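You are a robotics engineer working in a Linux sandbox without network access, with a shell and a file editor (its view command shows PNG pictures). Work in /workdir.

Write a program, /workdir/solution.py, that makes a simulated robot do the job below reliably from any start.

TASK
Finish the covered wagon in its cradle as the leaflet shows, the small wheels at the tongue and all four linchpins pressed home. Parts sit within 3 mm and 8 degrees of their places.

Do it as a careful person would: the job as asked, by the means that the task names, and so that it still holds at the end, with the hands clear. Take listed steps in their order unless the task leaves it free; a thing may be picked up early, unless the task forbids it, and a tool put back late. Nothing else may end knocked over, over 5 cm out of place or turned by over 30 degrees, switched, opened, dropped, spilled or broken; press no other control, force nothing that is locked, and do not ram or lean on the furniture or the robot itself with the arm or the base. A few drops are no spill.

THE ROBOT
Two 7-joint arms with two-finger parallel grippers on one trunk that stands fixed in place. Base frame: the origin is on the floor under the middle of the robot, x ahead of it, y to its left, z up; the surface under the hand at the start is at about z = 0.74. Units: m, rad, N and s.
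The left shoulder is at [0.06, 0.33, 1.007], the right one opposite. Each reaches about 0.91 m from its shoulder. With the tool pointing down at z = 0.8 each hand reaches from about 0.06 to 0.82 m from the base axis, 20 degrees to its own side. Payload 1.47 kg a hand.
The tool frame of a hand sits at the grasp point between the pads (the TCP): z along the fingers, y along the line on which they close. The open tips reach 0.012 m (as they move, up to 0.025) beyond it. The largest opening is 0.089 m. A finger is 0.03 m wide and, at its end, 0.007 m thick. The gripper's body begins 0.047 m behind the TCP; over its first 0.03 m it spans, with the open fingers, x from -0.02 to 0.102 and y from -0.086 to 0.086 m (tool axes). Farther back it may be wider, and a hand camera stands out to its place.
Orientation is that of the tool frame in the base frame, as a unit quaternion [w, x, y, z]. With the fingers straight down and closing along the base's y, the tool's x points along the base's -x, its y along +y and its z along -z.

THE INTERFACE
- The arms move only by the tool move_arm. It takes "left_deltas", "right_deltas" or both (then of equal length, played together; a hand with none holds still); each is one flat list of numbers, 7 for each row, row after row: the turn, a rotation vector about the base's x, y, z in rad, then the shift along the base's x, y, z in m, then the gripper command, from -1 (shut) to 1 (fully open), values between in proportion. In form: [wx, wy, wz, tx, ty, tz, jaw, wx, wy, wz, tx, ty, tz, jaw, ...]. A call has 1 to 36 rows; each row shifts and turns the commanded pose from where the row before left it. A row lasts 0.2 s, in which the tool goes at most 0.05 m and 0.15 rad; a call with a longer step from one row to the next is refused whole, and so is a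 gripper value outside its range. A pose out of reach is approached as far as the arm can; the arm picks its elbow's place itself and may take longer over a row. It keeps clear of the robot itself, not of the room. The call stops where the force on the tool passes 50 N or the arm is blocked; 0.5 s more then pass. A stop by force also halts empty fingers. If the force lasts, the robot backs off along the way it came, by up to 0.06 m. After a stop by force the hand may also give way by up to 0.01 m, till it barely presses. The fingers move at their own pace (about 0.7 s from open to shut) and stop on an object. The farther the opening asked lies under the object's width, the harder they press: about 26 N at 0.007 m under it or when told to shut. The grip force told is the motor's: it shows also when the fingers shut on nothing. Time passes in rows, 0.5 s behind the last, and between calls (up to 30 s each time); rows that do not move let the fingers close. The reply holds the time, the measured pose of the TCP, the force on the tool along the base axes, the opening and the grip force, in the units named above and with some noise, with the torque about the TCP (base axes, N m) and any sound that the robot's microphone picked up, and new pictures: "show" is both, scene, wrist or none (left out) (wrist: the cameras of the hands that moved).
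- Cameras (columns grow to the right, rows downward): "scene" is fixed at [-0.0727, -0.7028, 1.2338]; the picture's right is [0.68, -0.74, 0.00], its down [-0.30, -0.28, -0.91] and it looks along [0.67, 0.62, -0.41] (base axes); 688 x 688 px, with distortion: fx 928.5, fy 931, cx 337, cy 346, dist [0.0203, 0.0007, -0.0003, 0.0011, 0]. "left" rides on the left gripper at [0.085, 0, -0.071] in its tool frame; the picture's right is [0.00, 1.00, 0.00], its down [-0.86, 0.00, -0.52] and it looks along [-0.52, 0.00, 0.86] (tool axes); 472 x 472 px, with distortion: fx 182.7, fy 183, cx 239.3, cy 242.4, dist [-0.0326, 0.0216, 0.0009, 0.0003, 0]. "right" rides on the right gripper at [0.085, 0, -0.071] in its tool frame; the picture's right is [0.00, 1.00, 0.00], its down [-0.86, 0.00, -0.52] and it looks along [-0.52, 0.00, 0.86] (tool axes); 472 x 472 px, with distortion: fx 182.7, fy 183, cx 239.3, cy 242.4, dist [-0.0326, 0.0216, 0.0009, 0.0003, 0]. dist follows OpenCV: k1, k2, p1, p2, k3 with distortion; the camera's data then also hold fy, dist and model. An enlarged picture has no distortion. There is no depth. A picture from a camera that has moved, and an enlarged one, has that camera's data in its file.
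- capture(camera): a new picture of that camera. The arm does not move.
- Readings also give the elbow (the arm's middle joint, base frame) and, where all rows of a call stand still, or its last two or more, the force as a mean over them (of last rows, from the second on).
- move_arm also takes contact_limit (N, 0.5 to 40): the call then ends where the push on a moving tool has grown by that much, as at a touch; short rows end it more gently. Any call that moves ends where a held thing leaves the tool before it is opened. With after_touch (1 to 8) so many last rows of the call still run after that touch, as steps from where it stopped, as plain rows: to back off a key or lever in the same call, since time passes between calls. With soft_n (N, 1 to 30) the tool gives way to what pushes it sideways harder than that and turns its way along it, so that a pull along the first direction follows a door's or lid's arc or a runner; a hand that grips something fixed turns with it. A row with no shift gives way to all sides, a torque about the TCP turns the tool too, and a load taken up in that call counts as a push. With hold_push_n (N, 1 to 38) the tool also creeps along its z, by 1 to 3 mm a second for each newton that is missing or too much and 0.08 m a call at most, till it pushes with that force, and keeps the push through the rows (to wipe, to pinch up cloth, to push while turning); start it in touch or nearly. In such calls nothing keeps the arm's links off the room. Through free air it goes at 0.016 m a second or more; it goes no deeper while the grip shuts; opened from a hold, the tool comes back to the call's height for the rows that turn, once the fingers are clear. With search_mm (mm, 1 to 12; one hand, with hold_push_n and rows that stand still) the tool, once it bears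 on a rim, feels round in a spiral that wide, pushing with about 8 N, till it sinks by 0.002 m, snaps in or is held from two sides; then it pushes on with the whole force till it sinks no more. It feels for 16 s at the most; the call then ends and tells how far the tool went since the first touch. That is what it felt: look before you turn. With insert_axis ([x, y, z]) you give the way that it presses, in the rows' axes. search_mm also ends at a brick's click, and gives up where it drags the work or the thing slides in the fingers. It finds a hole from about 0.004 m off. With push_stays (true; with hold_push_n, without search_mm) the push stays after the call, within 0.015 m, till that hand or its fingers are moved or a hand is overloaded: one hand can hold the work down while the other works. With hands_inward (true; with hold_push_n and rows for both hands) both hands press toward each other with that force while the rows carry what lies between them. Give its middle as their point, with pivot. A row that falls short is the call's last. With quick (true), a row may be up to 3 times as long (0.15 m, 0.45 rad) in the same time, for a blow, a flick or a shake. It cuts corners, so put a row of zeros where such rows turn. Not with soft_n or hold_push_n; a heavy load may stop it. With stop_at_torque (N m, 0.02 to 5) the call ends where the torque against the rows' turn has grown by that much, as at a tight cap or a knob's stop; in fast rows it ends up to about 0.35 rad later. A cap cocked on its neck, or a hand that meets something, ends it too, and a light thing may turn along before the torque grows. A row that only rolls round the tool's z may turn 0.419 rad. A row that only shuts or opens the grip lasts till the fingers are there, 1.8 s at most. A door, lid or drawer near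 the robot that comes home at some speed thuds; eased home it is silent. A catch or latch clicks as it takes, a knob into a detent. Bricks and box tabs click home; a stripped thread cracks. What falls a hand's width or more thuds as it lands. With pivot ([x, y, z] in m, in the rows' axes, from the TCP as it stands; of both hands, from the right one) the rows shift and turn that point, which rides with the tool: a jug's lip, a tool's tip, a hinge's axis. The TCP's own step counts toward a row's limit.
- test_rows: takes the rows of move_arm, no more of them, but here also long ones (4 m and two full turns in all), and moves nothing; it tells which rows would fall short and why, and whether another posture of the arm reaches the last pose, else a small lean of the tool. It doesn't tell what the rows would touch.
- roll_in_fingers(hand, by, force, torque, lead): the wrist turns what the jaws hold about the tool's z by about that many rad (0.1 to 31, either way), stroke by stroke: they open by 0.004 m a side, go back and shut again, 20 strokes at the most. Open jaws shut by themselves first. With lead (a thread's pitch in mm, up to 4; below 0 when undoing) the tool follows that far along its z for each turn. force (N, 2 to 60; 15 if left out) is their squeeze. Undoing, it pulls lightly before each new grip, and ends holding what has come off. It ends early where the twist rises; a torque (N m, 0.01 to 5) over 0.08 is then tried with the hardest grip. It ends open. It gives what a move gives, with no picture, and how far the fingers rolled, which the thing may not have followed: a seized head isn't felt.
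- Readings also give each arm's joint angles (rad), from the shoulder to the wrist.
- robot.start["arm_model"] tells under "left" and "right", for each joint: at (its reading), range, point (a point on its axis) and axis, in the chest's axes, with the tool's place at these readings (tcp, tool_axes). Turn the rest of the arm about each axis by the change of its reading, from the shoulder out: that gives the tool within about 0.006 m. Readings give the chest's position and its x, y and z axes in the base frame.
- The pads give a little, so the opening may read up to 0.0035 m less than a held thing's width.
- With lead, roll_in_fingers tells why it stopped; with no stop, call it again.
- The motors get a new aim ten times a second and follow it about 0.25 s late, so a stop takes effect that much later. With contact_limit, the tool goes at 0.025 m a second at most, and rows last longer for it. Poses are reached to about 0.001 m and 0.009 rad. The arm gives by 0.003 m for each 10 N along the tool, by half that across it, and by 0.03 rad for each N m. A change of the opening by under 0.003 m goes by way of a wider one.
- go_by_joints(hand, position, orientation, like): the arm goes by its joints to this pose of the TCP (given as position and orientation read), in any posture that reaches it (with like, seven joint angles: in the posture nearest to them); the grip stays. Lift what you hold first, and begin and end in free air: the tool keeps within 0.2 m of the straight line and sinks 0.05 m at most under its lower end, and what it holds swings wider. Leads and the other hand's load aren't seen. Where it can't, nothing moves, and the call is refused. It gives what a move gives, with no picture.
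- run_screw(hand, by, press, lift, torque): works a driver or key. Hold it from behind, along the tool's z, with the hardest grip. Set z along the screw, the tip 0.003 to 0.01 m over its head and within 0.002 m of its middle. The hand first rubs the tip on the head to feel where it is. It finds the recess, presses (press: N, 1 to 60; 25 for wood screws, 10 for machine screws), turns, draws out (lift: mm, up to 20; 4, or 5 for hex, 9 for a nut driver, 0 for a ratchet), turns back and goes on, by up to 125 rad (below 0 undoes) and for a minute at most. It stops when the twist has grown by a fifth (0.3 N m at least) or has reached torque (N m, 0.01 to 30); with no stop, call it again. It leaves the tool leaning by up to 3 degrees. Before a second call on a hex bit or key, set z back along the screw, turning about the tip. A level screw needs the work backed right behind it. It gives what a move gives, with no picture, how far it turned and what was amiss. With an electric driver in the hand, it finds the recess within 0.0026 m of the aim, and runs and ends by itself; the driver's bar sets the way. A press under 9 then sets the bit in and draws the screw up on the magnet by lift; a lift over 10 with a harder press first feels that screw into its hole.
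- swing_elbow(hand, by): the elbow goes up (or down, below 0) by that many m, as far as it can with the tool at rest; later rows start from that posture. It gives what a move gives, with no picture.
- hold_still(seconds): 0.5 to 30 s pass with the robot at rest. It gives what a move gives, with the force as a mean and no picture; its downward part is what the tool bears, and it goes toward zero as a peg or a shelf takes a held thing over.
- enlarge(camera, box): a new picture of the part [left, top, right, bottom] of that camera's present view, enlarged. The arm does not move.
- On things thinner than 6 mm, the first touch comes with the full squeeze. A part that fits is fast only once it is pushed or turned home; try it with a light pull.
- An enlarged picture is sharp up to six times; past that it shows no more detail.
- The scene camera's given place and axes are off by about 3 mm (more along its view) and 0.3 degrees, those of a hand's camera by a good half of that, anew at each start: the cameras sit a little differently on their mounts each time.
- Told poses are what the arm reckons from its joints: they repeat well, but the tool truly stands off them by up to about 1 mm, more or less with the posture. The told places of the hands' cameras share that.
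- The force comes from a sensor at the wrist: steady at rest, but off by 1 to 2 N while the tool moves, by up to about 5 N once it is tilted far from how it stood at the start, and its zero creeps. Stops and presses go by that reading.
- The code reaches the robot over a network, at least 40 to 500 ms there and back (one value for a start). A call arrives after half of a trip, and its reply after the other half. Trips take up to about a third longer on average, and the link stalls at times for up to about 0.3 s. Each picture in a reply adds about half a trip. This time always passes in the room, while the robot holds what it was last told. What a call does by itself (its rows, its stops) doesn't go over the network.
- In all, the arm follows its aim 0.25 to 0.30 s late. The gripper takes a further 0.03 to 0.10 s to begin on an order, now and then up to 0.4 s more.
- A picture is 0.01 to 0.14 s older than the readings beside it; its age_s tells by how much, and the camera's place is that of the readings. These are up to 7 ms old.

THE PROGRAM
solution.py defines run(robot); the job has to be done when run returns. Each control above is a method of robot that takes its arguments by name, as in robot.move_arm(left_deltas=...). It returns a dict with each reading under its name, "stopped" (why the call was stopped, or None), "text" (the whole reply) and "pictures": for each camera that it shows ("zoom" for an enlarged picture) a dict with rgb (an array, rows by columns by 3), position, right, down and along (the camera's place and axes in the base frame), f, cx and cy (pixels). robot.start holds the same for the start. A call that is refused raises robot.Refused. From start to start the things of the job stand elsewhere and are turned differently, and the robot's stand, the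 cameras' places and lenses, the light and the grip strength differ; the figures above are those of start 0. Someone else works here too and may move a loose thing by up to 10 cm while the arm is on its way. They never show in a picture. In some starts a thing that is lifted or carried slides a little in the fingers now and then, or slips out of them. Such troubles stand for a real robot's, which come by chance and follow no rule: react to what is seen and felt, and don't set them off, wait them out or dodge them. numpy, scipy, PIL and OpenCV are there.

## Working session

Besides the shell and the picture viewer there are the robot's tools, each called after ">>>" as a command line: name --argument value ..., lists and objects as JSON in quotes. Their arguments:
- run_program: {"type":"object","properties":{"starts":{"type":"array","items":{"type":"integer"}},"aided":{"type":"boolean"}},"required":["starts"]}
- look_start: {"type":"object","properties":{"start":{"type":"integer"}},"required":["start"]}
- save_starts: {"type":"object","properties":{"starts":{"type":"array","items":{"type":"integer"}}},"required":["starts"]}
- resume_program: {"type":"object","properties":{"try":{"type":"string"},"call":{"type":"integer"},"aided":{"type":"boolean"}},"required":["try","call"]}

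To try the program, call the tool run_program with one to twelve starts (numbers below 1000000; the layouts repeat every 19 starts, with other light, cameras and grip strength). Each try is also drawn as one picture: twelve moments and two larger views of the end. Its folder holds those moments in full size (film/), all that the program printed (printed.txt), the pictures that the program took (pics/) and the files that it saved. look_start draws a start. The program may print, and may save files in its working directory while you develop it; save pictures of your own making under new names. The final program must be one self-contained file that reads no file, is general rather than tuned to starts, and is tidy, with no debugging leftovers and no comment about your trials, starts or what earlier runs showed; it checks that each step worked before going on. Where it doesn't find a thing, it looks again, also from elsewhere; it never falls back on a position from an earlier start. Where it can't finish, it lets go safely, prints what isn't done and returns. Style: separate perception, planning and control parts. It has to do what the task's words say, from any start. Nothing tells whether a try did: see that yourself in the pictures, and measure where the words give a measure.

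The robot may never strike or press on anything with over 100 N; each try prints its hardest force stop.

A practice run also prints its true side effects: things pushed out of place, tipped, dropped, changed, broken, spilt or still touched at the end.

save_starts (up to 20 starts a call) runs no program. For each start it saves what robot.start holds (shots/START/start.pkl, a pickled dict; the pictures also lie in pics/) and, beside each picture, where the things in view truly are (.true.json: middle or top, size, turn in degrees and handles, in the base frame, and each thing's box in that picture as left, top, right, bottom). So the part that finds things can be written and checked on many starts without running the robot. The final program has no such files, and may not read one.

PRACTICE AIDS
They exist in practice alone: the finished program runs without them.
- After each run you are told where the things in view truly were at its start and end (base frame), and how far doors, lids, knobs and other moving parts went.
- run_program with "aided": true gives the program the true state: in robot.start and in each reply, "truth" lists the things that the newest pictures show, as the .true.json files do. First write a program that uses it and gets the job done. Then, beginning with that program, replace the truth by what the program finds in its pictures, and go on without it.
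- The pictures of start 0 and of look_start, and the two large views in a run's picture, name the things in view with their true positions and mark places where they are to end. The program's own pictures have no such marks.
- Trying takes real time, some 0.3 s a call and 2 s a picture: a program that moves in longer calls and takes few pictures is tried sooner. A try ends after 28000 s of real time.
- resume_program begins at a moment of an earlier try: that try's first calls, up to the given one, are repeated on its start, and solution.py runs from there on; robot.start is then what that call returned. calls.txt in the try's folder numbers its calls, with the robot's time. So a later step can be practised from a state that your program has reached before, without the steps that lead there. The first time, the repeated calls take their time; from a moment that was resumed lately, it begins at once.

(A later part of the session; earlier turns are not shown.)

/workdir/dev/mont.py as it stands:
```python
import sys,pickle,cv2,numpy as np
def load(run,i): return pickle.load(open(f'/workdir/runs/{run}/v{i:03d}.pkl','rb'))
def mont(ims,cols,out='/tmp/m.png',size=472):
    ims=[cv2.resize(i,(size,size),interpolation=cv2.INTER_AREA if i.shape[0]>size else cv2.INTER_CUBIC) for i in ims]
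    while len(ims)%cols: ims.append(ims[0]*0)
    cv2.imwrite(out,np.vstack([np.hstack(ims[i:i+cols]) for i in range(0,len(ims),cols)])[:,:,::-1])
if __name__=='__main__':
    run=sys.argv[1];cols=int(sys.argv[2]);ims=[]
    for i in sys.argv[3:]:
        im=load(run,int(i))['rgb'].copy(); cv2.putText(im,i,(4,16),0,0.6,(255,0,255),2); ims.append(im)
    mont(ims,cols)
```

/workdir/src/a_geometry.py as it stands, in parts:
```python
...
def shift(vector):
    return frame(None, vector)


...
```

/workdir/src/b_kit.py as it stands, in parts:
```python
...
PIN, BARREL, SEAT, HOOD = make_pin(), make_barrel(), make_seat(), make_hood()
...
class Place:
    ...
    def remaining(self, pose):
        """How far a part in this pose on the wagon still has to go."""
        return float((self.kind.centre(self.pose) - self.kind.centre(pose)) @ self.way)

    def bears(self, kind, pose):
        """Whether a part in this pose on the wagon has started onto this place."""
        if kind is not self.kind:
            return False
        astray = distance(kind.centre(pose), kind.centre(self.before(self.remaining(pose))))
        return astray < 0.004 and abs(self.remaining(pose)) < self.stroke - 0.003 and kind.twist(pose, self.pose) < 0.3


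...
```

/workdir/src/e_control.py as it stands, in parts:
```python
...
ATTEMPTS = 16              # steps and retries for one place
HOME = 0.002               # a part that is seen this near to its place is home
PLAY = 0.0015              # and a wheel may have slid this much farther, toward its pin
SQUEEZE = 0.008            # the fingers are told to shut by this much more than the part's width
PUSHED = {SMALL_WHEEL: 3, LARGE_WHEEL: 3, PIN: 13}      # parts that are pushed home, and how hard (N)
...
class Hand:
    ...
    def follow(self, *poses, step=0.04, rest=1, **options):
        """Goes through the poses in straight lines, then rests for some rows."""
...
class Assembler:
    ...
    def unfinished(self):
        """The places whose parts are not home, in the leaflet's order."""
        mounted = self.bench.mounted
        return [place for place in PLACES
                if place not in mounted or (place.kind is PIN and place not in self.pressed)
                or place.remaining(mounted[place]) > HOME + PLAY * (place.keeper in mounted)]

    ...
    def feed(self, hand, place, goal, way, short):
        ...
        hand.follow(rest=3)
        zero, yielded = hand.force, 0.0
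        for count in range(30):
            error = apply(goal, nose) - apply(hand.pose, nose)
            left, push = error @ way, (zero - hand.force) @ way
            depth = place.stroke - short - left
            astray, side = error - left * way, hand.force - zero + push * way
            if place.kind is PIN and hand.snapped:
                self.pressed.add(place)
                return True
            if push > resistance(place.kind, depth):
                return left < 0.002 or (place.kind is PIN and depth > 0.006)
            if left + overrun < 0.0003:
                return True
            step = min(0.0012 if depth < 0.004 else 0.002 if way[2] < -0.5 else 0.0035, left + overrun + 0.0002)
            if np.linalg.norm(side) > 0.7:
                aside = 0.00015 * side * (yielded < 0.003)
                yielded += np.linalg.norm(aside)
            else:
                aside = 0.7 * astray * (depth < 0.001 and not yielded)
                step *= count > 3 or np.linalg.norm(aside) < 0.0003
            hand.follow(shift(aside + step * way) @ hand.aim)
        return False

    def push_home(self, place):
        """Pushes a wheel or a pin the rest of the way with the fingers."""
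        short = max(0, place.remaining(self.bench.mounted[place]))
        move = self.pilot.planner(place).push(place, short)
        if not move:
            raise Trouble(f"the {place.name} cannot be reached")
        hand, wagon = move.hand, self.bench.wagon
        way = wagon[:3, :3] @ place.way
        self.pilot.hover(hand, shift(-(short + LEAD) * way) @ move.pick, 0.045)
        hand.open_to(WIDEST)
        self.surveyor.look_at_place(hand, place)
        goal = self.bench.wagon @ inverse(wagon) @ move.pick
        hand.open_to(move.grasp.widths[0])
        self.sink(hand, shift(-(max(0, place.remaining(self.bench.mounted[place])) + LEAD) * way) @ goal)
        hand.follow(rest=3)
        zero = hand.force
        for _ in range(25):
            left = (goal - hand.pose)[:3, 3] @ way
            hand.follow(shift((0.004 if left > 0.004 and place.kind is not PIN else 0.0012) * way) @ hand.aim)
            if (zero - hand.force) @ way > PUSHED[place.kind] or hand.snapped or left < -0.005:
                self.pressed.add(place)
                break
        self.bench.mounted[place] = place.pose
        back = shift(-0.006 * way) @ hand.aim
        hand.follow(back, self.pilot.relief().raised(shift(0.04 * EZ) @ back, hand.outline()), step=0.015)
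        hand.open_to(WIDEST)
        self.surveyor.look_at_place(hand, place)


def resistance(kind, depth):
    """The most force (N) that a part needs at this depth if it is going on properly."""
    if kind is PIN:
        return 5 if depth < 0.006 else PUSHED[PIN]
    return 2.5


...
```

```bash
cd /workdir; cut -c1-260 runs/012_start9/log.txt | grep -v "^  body.*#[0-9]*$" | head -130; tail -14 runs/012_start9/log.txt | grep body
```

```text
calib 0 s0.80 [0.6 0.2 0.2][ 0.0 -0.0 -0.0]
calib 2 s0.76 [ 0.5 -1.9 -0.6][ 0.0 -0.0 -0.1]
cradle [450.1 -35.4 740.0]
PARTS 4 19 se[133 365  18]t0 li[ -61 -316   23]t0 ba[-165   36   14]t0 li[-99 214  23]t0 ba[-195  -24   14]t0 la[ 22 175  36]t90 ho[  72 -347   39]t0 sm[-68 175  31]t90 li[  89 -259   15]t0 la[  32 -223   38]t90 li[ 58 258  23]t0 sm[ -57 -227   34]t90
left front wheel [call 44, 89s] left c0.2 short14 lean-7 cant0 cam-91 held [-4.0  0.0 16.7] at [-68.2 175.5  30.8]
  again [20, 21] m0.77 [-0.0 -0.2  1.1][  -0.0   -0.0 -179.4] low9.1 tw1
  held 22 s0.60 L528 [ 0.1  0.1 -0.1][0.0 0.2 0.1]
  held 24 s0.61 L526 [-0.0  0.0  0.0][-0.0  0.1 -0.2]
 21.3:-0.0/0.1a0.9 19.7:-0.2/0.3a0.3 19.1:-0.0/0.2a0.2 18.5:-0.0/0.2a0.5 17.7:0.4/0.3a0.3 16.1:0.0/0.4a0.3 14.8:0.3/0.3a0.3 14.0:0.3/0.5 10.5:0.0/0.2 6.7:-0.1/0.2 3.1:0.1/0.1 -0.0:0.2/0.6 True lean-8 cant-0 cam-90 off [0.2 0.0 0.2]
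  mounted left front wheel 26 s0.45 p0.67 L366 [ -0.2 -13.7  -0.2][-0.0 -0.0 -0.1]
 12.7:-0.1/0.3 8.2:-0.1/0.2 4.5:-0.1/0.3 0.5:-0.3/0.2 -0.8:-0.4/0.3 -1.4:0.1/0.3 -1.7:2.2/0.2 -1.8:4.1/0.9  body [27] s0.65 L587 [-0.0 -0.2  0.2][ 0.2 -0.1 -1.1] #103
  mounted left front wheel 27 s0.43 p0.53 L164 [ 0.1  0.4 -0.1][ 1.0 -0.1  0.3]
left rear wheel [call 103, 211s] left c0.1 short14 lean0 cant0 cam90 held [-4.0  0.0 15.1] at [ 21.7 175.2  35.7]
  again [28, 29] m0.69 [ 0.3 -0.3  1.2][-0.0 -0.0  0.2] low9.0 tw0
  held 30 s0.48 L614 [ 0.4  0.1 -0.1][-0.0  0.3 -0.1]
  held 32 s0.50 L614 [ 0.0  0.0 -0.0][-0.2 -0.0 -0.0]
 20.0:0.1/0.3a0.3 18.7:-0.0/0.5a0.3 18.7:-0.1/0.5a0.6 18.8:0.9/0.8a0.5 17.9:0.7/1.6a1.2 16.9:2.3/2.3a0.6 15.1:-0.3/1.3a0.6 13.6:0.1/0.8 10.4:0.4/1.7 6.4:-0.0/1.3 2.9:0.3/1.2 -0.1:0.1/0.7 True lean-1 cant0 cam-91 off [1.0 0.1 0.7]
  mounted left rear wheel 34 s0.57 p0.66 L396 [ -0.2 -13.5  -0.3][ 0.5  0.3 -0.8]
 12.4:-0.2/0.5 8.5:-0.1/0.5 4.5:-0.1/0.2 0.5:-0.2/0.4 -0.7:-0.2/0.4 -1.6:0.5/0.8 -1.9:2.4/1.0 -2.2:3.5/0.9  body [35] s0.59 L767 [-0.5  0.0 -0.7][-0.1  0.0  0.4] #162
  mounted left rear wheel 35 s0.49 p0.51 L304 [-0.3  0.0 -0.3][ 0.8  0.0 -0.4]
left front linchpin [call 162, 319s] right c2.7 short0 lean-7 cant-0 cam-59 held [-9.5  0.0 26.1] at [-98.6 214.3  22.5]
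  again [36, 37] m0.81 [-0.8  1.1 -0.8][-0.0 -0.0 -0.6] low8.2 tw1
  held 38 s0.46 L70 [-0.1  0.1 -0.1][-0.1  0.5 -0.0]
  held 40 s0.45 L70 [ 0.1  0.1 -0.1][ 0.7  0.3 -0.2]
 17.0:-0.0/0.1a0.5 17.4:0.2/0.1a0.5 17.3:0.2/0.2a0.8 17.3:0.1/0.1a0.7 16.0:0.1/0.1a0.5 13.8:0.1/0.5a0.2 13.1:0.2/0.6a0.2 12.1:0.2/0.2a0.7 11.3:0.9/0.8 10.0:1.7/0.7 8.5:2.6/0.2 6.0:1.7/0.4 4.7:3.8/0.7 3.7:5.3/1.2 1.2:5.1/1.2 -0.3:5.2/0.8SNAP True lean-9 cant-0 
  mounted left front linchpin 42 s0.84 p0.97 L50 [ 0.0 -0.0  0.8][-0.0  0.2 -0.1]
left rear linchpin [call 207, 399s] right c3.0 short0 lean0 cant0 cam-0 held [-12.0   0.0  28.1] at [  89.2 -260.9   15.5]
  again [43, 44] m0.83 [ 0.7 -0.2 -1.9][ 0.0 -0.0 -0.0] low0.0 tw0
  held 45 s0.46 L66 [0.1 0.0 0.3][ 0.3 -0.5  0.0]
  held 47 s0.48 L66 [0.0 0.0 0.0][ 0.7  0.8 -0.0]
 15.8:0.3/0.5a0.4 15.7:-0.2/0.4a0.7 15.6:0.1/0.3a0.5 15.5:0.2/0.2a0.5 14.8:0.1/0.1a0.7 13.4:0.3/0.3a0.5 12.5:0.3/0.3a0.4 11.3:0.3/0.2a0.2 10.2:0.9/0.7 8.9:1.8/0.4 7.4:2.8/0.6 5.1:2.1/0.2 4.2:3.6/0.7 3.0:4.8/1.2 2.0:6.3/0.8 -0.7:5.6/0.6SNAP True lean-1 cant1 ca
  mounted left rear linchpin 49 s0.77 p0.97 L48 [ 0.1 -0.1  1.3][-0.3  0.4  0.0]
right front wheel [call 248, 478s] right c0.8 short14 lean-7 cant-0 cam93 held [-7.0  0.0 14.2] at [ -58.1 -232.4   33.6]
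  again [50, 51] m0.75 [-0.1 -0.5 -1.5][-0.0 -0.0  0.1] low9.3 tw0
  held 52 s0.59 L536 [0.5 0.0 0.0][-0.1  0.1 -0.2]
  held 54 s0.62 L536 [ 0.1 -0.0 -0.1][-0.0 -0.1  0.1]
 21.2:0.1/0.4a0.8 21.1:-0.1/0.3a0.4 19.7:-0.0/0.2a0.4 19.8:-0.0/0.1a0.5 18.3:0.0/0.2a0.5 17.5:0.2/0.1a0.7 16.2:0.1/0.5a0.9 14.8:0.2/0.6a0.6 13.5:0.3/0.7 10.0:0.1/0.4 6.4:0.3/0.6 2.9:0.3/0.4 -0.1:-0.0/1.0 True lean-5 cant0 cam90 off [ 0.2 -0.1 -0.6]
  mounted right front wheel 56 s0.43 p0.73 L373 [-0.1 14.3 -0.2][-0.3  0.1  0.7]
 13.3:-0.0/0.1 9.0:0.0/0.1 5.4:0.3/0.5 1.4:0.2/0.3 -0.0:-0.1/0.4 -1.3:0.1/0.5 -1.9:0.6/0.1 -2.4:2.5/0.2 -2.9:4.1/1.5  body [57] s0.68 L566 [-0.0  0.9  0.2][ 0.1 -0.3  1.1] #307
  mounted right front wheel 57 s0.40 p0.51 L170 [ 0.1 -0.1 -0.1][-0.8 -0.0 -1.2]
right rear wheel [call 307, 580s] right c0.1 short14 lean0 cant-0 cam93 held [ 4.0  0.0 15.1] at [  31.8 -224.0   38.1]
  again [58, 59] m0.77 [ 0.5 -0.6 -1.3][-0.0 -0.0 -0.2] low8.9 tw0
  held 60 s0.54 L602 [ 0.1 -0.0 -0.6][ 0.0 -0.3 -0.2]
  held 62 s0.49 L528 [ 0.0 -0.0 -0.0][ 0.1 -0.1  0.1]
 19.1:0.0/0.2a0.2 18.4:0.1/0.2a0.2 17.1:-0.0/0.1a0.4 16.0:0.8/0.6a0.2 14.8:0.3/0.6a0.6 14.6:1.8/1.0 12.1:0.2/1.1 9.0:0.5/1.1 5.2:0.1/0.9 1.3:0.2/0.5 0.7:0.5/1.0 -1.0:0.3/0.4 True lean15 cant15 cam-89 off [ 0.2 -1.0  0.7]
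  mounted right rear wheel 64 s0.53 p0.72 L397 [-0.3 14.2 -0.2][-0.5  0.2  0.7]
 13.2:0.3/0.2 9.5:-0.0/0.4 4.5:0.2/0.2 0.9:0.0/0.3 -0.4:-0.2/0.2 -1.2:-0.0/0.1 -2.3:1.8/0.3 -2.7:2.8/0.7 -2.8:3.8/0.8  body [65] s0.61 L725 [ 0.0  0.4 -0.4][ 0.1  0.0 -1.1] #363
  mounted right rear wheel 65 s0.47 p0.55 L302 [-0.3 -0.1 -0.4][-0.6  0.2  0.2]
right front linchpin [call 363, 688s] right c3.3 short0 lean15 cant-0 cam46 held [-14.0   0.0  27.9] at [ 58.2 257.0  22.5]
  again [66, 67] m0.90 [ 0.6 -0.1  0.0][ 0.0 -0.0 -0.2] low9.0 tw0
  held 68 s0.49 L57 [ 0.1 -0.0  0.2][ 0.9 -0.4  0.2]
  held 70 s0.51 L58 [-0.0 -0.0 -0.0][0.3 0.3 0.1]
 15.8:-0.3/0.3a0.4 15.9:-0.3/0.1a0.5 15.7:-0.2/0.4a0.6 14.8:-0.3/0.3a0.4 14.0:-0.2/0.1a0.5 12.7:-0.1/0.2a0.5 11.2:0.6/0.7a0.6 10.5:1.3/0.5 9.2:2.2/0.7 7.2:1.5/0.1 5.5:3.2/1.1 4.9:4.7/1.8 3.5:6.4/2.6 1.3:4.9/1.2 -0.4:5.7/1.4SNAP True lean15 cant2 cam89 off [ 0.
  mounted right front linchpin 72 s0.72 p0.97 L46 [-0.1  0.2  0.5][-0.3  0.1 -0.1]
right rear linchpin [call 404, 768s] right c3.0 short0 lean-15 cant-0 cam-60 held [-8.5  0.0 25.9] at [ -61.9 -315.0   22.5]
  again [73, 74] m0.68 [-1.3  0.3  0.3][ 0.0 -0.0  0.3] low9.3 tw0
  held 75 s0.44 L73 [0.2 0.0 0.2][ 0.8  0.2 -0.2]
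  held 77 s0.52 L67 [ 0.0  0.1 -0.0][ 0.6  0.1 -0.2]
 15.2:0.2/0.1a0.4 14.3:0.0/0.2a0.4 14.3:0.3/0.1a0.7 13.1:0.2/0.1a0.1 12.0:0.2/0.1a0.4 10.9:1.1/0.3a0.4 9.8:1.8/0.3 7.5:2.0/0.4 6.0:2.9/0.7 4.9:4.0/1.1 3.8:5.6/1.9 2.5:6.8/2.4 -0.1:5.0/1.2SNAP True lean-16 cant1 cam89 off [-0.6  0.6 -0.1]
  mounted right rear linchpin 79 s0.82 p0.97 L50 [-0.1  0.2  1.1][-0.1 -0.6 -0.1]
left barrel [call 443, 852s] right c0.2 short0 lean0 cant-0 cam18 held [ 0.0  0.0 15.9] at [-165.6   37.5   14.0]
  again [80, 81] m0.69 [-0.7 -0.4 -0.0][-0.0 -0.0  2.0] low-0.0 tw2
  held 82 s0.37 L237 [ 0.2  0.0 -0.3][ 0.1 -0.3  0.0]
  held 84 s0.50 L236 [ 0.1  0.0 -0.1][-0.0  0.2  0.1]
 11.0:0.2/0.1a0.5 11.0:-0.0/0.1a0.5 11.0:0.0/0.3a1.2 11.1:0.1/0.1a0.5 10.0:-0.0/0.2a0.4 8.7:0.0/0.1a0.8 7.4:0.2/0.1a0.2 6.5:-0.1/0.7a0.2 4.5:-0.0/0.5a0.7 3.4:0.1/0.4 1.1:0.2/0.4 0.5:1.0/0.2 0.0:1.6/0.4 True lean-1 cant1 cam91 off [-0.3 -0.4  0.0]
  mounted left barrel 86 s0.44 p0.58 L232 [-0.2 -0.2  0.4][ 0.0  0.3 -0.2]
right barrel [call 485, 931s] right c0.5 short0 lean-7 cant-0 cam59 held [ 0.5  0.0 15.9] at [-196.3  -22.4   14.0]
  again [87, 88] m0.69 [-0.3 -1.0 -0.6][-0.0  0.0 -0.2] low-0.6 tw0
  held 89 s0.35 L238 [ 0.4  0.0 -0.6][ 0.0 -0.2 -0.0]
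  held 91 s0.46 L238 [ 0.1  0.0 -0.1][-0.1 -0.0  0.0]
 9.7:-0.1/0.4a0.4 9.8:0.3/0.3a0.9 9.5:0.3/0.2a0.8 9.5:-0.0/0.3a0.7 8.4:0.2/0.4a0.6 7.5:0.1/0.2a0.9 5.7:0.1/0.3a0.5 4.5:-0.0/0.3 3.7:0.2/0.3 1.6:0.3/0.3 0.4:1.6/0.7 0.1:1.6/0.5 True lean-7 cant0 cam90 off [ 0.1 -0.3  0.1]
  mounted right barrel 93 s0.42 p0.76 L234 [-0.0  0.1  0.4][-0.2  0.3 -0.3]
seat [call 525, 999s] left c0.6 short0 lean0 cant0 cam-129 held [-0.3  0.0 16.1] at [132.2 366.1  18.0]
  again [94, 95] m0.77 [ 0.7  1.3 -1.0][-0.0 -0.0 -0.4] low-1.0 tw0
  held 96 s0.50 L434 [ 0.0  0.1 -0.3][-0.6  1.4 -0.6]
  held 98 s0.36 L433 [ 0.1  0.0 -0.1][-0.3  0.3 -0.4]
 10.0:0.4/0.2a0.1 7.8:0.5/0.1a0.1 6.8:0.3/0.1a0.2 5.8:0.5/0.3a0.4 5.7:2.6/1.7 False lean-2 cant-1 cam-2 off [-0.1  0.2  5.7]
 10.5:-0.1/0.2a0.6 10.6:-0.1/0.2a0.5 9.7:0.0/0.1a0.3 9.4:0.0/0.2a0.7 8.3:-0.1/0.3a0.7 7.2:-0.0/0.2a0.4 5.9:-0.3/0.6a0.6 5.0:-0.0/0.2 4.0:-0.1/0.2 1.7:0.1/0.2 -0.4:0.2/0.1 True lean-2 cant-1 cam-2 off [ 0.3  0.5 -0.4]
  mounted seat 100 s0.40 p0.84 L426 [-0.6  0.1 -0.8][-0.0 -0.8 -1.0]
hood [call 570, 1077s] right c0.9 short0 lean0 cant-0 cam-7 held [0.0 0.0 3.9] at [  71.8 -346.3   39.0]
  again [101, 102] m0.84 [ 0.6 -1.2 -0.3][-0.0  0.0  0.3] low8.7 tw0
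  held 103 s0.34 L972 [-0.1 -0.1 -0.2][-0.2  0.1 -0.0]
  held 105 s0.35 L970 [ 0.0 -0.0 -0.0][-0.0 -0.0  0.0]
 10.9:-0.0/0.2a0.2 9.4:0.0/0.3a0.3 8.2:0.1/0.2a0.2 8.8:0.4/0.1a1.1 6.8:-0.2/0.1a0.4 5.6:0.0/0.2 5.3:-0.1/0.3 3.6:-0.0/0.1 1.2:-0.0/0.3 0.3:0.4/0.3 True lean-0 cant-0 cam-1 off [-0.0  0.0  0.3]
  mounted hood 107 s0.48 p0.88 L944 [-0.1 -0.3  0.0][-1.0 -0.7 -0.3]
  mounted left front wheel 108 s0.45 p0.67 L745 [-0.2 -0.4 -0.7][-0.1 -0.1 -0.3]
  mounted left rear wheel 108 s0.47 p0.72 L969 [-0.5 -1.3 -0.7][-0.1 -0.1 -0.5]
  mounted left front linchpin 108 s0.49 p0.93 L120 [-0.0  0.3  0.6][-0.4  0.3 -0.1]
  mounted left rear linchpin 108 s0.56 p0.98 L102 [-0.1  0.6  0.1][-1.2 -0.8 -0.1]
  mounted right front wheel 108 s0.40 p0.65 L735 [ 0.3  1.3 -1.2][-0.5  0.5 -0.0]
  mounted right rear wheel 108 s0.47 p0.74 L956 [ 0.0  0.0 -1.6][-0.3 -0.2 -1.4]
  mounted right front linchpin 108 s0.48 p0.93 L102 [ 0.1 -0.5 -1.8][ 1.8 -0.0  0.0]
  mounted right rear linchpin 108 s0.52 p0.95 L96 [ 0.1 -0.5 -0.8][ 1.0 -0.1  0.1]
  mounted left barrel 108 s0.40 p0.80 L637 [-0.2  0.2 -0.9][ 0.8  0.1 -0.2]
  mounted right barrel 108 s0.40 p0.77 L650 [-0.2 -0.1 -1.1][-0.5  0.0  0.1]
  mounted seat 108 s0.42 p0.92 L906 [-0.3  0.2 -0.7][-0.3  0.4 -1.0]
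  mounted hood 108 s0.34 p0.71 L3142 [ 0.5  0.0 -0.6][ 1.1  0.2 -0.4]
END 618 1168 cpu 96 {'go_by_joints': [62.0, 204.0, 233.0], 'move_arm': [444.0, 751.0, 608.0], 'enlarge': [112.0, 119.0, 0.0]}
  body [108, 109, 110, 111] s0.39 L3087 [-0.1  0.0  1.5][ 0.3 -0.2 -0.8] #617
```

View /workdir/runs/012_start9/film.png

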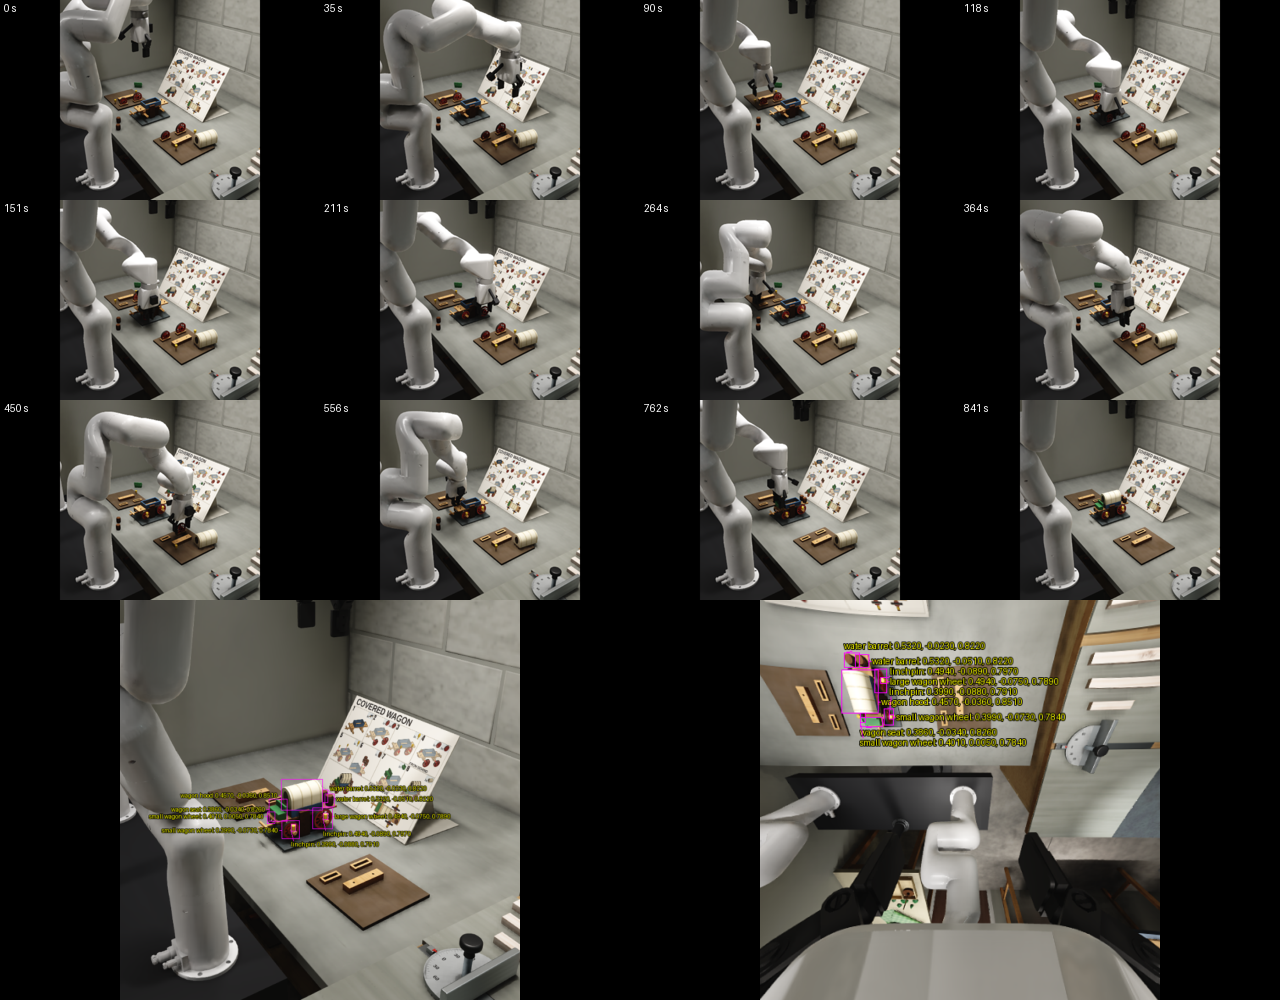

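```bash
cd /workdir; python3 - <<'EOF'
def rep(a,b):
    global s
    assert s.count(a)==1,(s.count(a),a)
    s=s.replace(a,b)
p='src/e_control.py'; s=open(p).read()
rep('''HOME = 0.002               # a part that is seen this near to its place is home
PLAY = 0.0015              # and a wheel may have slid this much farther, toward its pin
''','')
rep('''                or place.remaining(mounted[place]) > HOME + PLAY * (place.keeper in mounted)]''','''                or place.remaining(mounted[place]) > place.tolerance(mounted)]''')
rep('''                self.pressed.add(place)
                return True
            if push > resistance(place.kind, depth):
                return left < 0.002 or (place.kind is PIN and depth > 0.006)
''','''                self.pressed.add(place)
                overrun = 0.002
            if push > resistance(place.kind, depth):
                return left < 0.002 or (place.kind is PIN and depth > 0.006)
''')
rep('''                aside = 0.7 * astray * (depth < 0.001 and not yielded)
                step *= count > 3 or np.linalg.norm(aside) < 0.0003
''','''                aside = 0.5 * astray * (depth < 0.001 and not yielded and np.linalg.norm(astray) > 0.0003)
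                step *= count > 3 or np.linalg.norm(aside) < 0.0004
''')
rep('''            if (zero - hand.force) @ way > PUSHED[place.kind] or hand.snapped or left < -0.005:
                self.pressed.add(place)
                break
''','''            if hand.snapped:
                hand.follow(shift(0.0015 * way) @ hand.aim)
            elif (zero - hand.force) @ way < PUSHED[place.kind] and left > -0.005:
                continue
            self.pressed.add(place)
            break
''')
open(p,'w').write(s)
p='src/b_kit.py'; s=open(p).read()
rep('''    def bears(self, kind, pose):''','''    def tolerance(self, mounted):
        """How far from home the part may be seen. A wheel must leave room for its pin, and may then slide up to it."""
        if self.keeper:
            return 0.0032 if self.keeper in mounted else 0.0018
        return 0.0025

    def bears(self, kind, pose):''')
open(p,'w').write(s)
EOF
cat dev/t_plan.py; sed -n 1,40p dev/off.py
```

```text
from off import *
def setup(s):
    run=RUNS[s];C=cradle(run);start=pickle.load(open(run+'/truth.pkl','rb'))['start']
    b=Bench(C);t=[t for t in truth(run) if 'leaflet' in t['name']][0];L=shift([*t['centre'][:2],TABLE])@turn(EZ*(t['yaw']+90)*DEG)@shift([-0.0965,0,0])
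    b.furniture=boards(run)+[(LEAFLET,L)]
    for t in truth(run):
        if t['name'] in NAMES:
            k=NAMES[t['name']];P=tpose(t)
            if 'wheel' not in k.name and t['tilt']>45:
                P=k.resting(-EZ if t['tilt']>150 else {PIN:EY,HOOD:EX,SEAT:-EY}[k],np.array([*t['centre'][:2],0.749 if t['foot_top_z'][0]>0.745 else 0.74]),t['yaw']*DEG)
            b.loose.append(Part(k,k.levelled(P,0.1)))
    arms={n:Arm(start,n) for n in('right','left')};links={}
    for n,sd in(('right',-1),('left',1)):
        P=looking((0.28,0.33*sd,1.32),np.pi)[None];links[n]=arms[n].links(arms[n].solve(P,arms[n].seeds(P,0))[0])[0]
    return b,arms,links
def planner(b,arms,links,part):
    r=Relief(b.cradle,b.things([part]));return Planner(b,r,{n:Space(arms[n],r,links['left' if n=='right' else 'right']) for n in arms})
def desc(T): 
    return f"lean{angle(-T[:3,2],EZ)/DEG*np.sign(T[2,0]+1e-9):.0f} cant{np.arcsin(T[2,1])/DEG:.0f} cam{np.arctan2(T[1,0],T[0,0])/DEG:.0f}"
def go(s,verbose=False,odd=None):
    b,arms,links=setup(s);o=f'{s}:'
    if odd: odd(b)
    for place in PLACES:
        t0=time.time();m=cheapest([planner(b,arms,links,p).direct(p,place) for p in b.loose if p.kind is place.kind]);tag=''
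        if m is None:
            p=[p for p in b.loose if p.kind is place.kind][0];m=planner(b,arms,links,p).detour(p,place);tag='D'
            if m is None: o+=' NONE';b.loose.remove(p);continue
        if verbose:
            c,T=planner(b,arms,links,m.part).onto(m.grasp,place,m.short)[m.hand]
            k=place.kind;cc=apply(m.grasp.held[0],[g for g in k.grips if g[1]==m.grasp.widths[0]][0][2].mean(0))
            print(place.name,m.hand,tag,round(m.cost,1),m.short,'side,depth',(np.array([cc[0],fingertip(m.grasp.widths[0])-cc[2]])*1000).round(1),'pick',desc(m.pick),'place',desc(T[0]),round(c[0],1),f'{time.time()-t0:.1f}s')
        o+=f' {tag}{m.hand[0]}{m.cost:.0f}';b.loose.remove(m.part)
        if len(place.shorts)>1 or m.short:
            q=planner(b,arms,links,None).push(place,place.shorts[-1]);o+=('s' if m.short and place.kind is PIN else '')+('!' if q is None else f'+{q.cost/2:.0f}')
            if verbose and q: print('   push',q.hand,desc(q.pick),(q.pick[:3,3]-(b.wagon@place.pose)[:3,3])*1000)
        b.mounted[place]=place.pose
    return o
if __name__=='__main__':
    if len(sys.argv)>1: go(int(sys.argv[1]),True)
    else:
        from multiprocessing import Pool
        for o in Pool(2).imap(go,list(RUNS)): print(o,flush=True)
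import glob,pickle,time,sys,os
for f in sorted(glob.glob('/workdir/src/*.py')): exec(compile(open(f).read(),f,'exec'))
from mont import mont
np.set_printoptions(precision=2,suppress=True,linewidth=190)
RUNS={int(d.split('start')[1]):d for d in glob.glob('/workdir/runs/00[89]_start*')};RUNS=dict(sorted(RUNS.items()))
def raw(run,i): return pickle.load(open(f'{run}/v{i:03d}.pkl','rb'))
def allraw(run): return [pickle.load(open(f,'rb')) for f in sorted(glob.glob(run+'/v*.pkl'))]
def truth(run): return pickle.load(open(run+'/truth.pkl','rb'))['truth']
def cradle(run):
    b=[t for t in truth(run) if t['name']=='wagon body'][0]['centre'];return shift([b[0]+0.011,b[1],TABLE])
def split(run):
    R=allraw(run);n=len(R)
    return dict(right=dict(look=R[0:2],fing=R[n-14:n-11],tiles=R[4:n-14]+R[n-11:n-9]),left=dict(look=R[2:4],fing=R[n-5:n-2],tiles=R[n-9:n-5]+R[n-2:]))
def draw(view,items,screens=(),gamma=0.7):
    im=(255*(view.rgb/255.)**gamma).astype('u1')
    for sh,T in items:
        e=Edges(sh,T,view,screens,0.001)
        m=e.matches(np.zeros(6),0.0002)[0]
        for p,k in zip(e.pixels,m): cv2.circle(im,(int(p[0]*16),int(p[1]*16)),10,(0,255,0) if k>0.3 else(255,0,255),-1,cv2.LINE_AA,4)
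    return im

def mk(r,cor=np.eye(4),white=np.ones(3)): return View(r['picture'],cor,r['tool'],r['opening'],white)
def views(run):
    out={}
    for h,d in split(run).items():
        cor=camera_correction(mk(d['fing'][0]))[0];w=white_of(mk(d['look'][0]));out[h]={k:[mk(r,cor,w) for r in v] for k,v in d.items()}
    return out
NAMES={'small wagon wheel':SMALL_WHEEL,'large wagon wheel':LARGE_WHEEL,'linchpin':PIN,'water barrel':BARREL,'wagon seat':SEAT,'wagon hood':HOOD}
def tpose(t):
    k=NAMES[t['name']];R=turn(EZ*t['yaw']*DEG)
    if 'wheel' in k.name:R=R@turn(EX*np.pi/2)
    return shift(t['centre'])@R@shift(-k.shape.middle)
def boards(run):
    return [(BOARDS[1 if 'seat' in t['name'] else -1],shift([*t['centre'][:2],TABLE])@turn(EZ*(t['yaw']+90)*DEG)) for t in truth(run) if 'board' in t['name']]
```

```bash
cd /workdir; ls; ls src dev runs; wc -l src/*; cat dev/build.sh
```

```text
__pycache__
dev
dump.py
pics
runs
shots
solution.py
src
start0
dev:
C0.pkl
build.sh
dims.py
e1.py
e2.py
e3.py
e4.py
e5.py
g_over.py
kin0.py
m_finger.py
m_finger2.py
m_parts.py
m_wagon.py
meas.py
mont.py
off.py
rec.py
ro.py
s1.py
show.py
t1.py
t_board.py
t_cal.py
t_col.py
t_cov.py
t_dbg.py
t_fing.py
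t_odd.py
t_paint.py
t_parts.py
t_plan.py
t_scen.py
t_wag.py
topview.py
tri.py
tune.py
xlib.py

runs:
002_start0
003_start0
004_start0
005_start0
005_start12
005_start3
005_start4
006_start0
007_start0
008_start1
008_start6
008_start8
009_start0
009_start10
009_start11
009_start12
009_start13
009_start16
009_start17
009_start3
009_start4
009_start5
009_start7
009_start9
010_start5
011_start5
012_start9

src:
a_geometry.py
b_kit.py
c_perception.py
d_planning.py
e_control.py
   190 src/a_geometry.py
   302 src/b_kit.py
   464 src/c_perception.py
   477 src/d_planning.py
   584 src/e_control.py
  2017 total
#!/bin/bash
cd /workdir
cat src/*.py "$@" > solution.py
python3 -m py_compile solution.py
```

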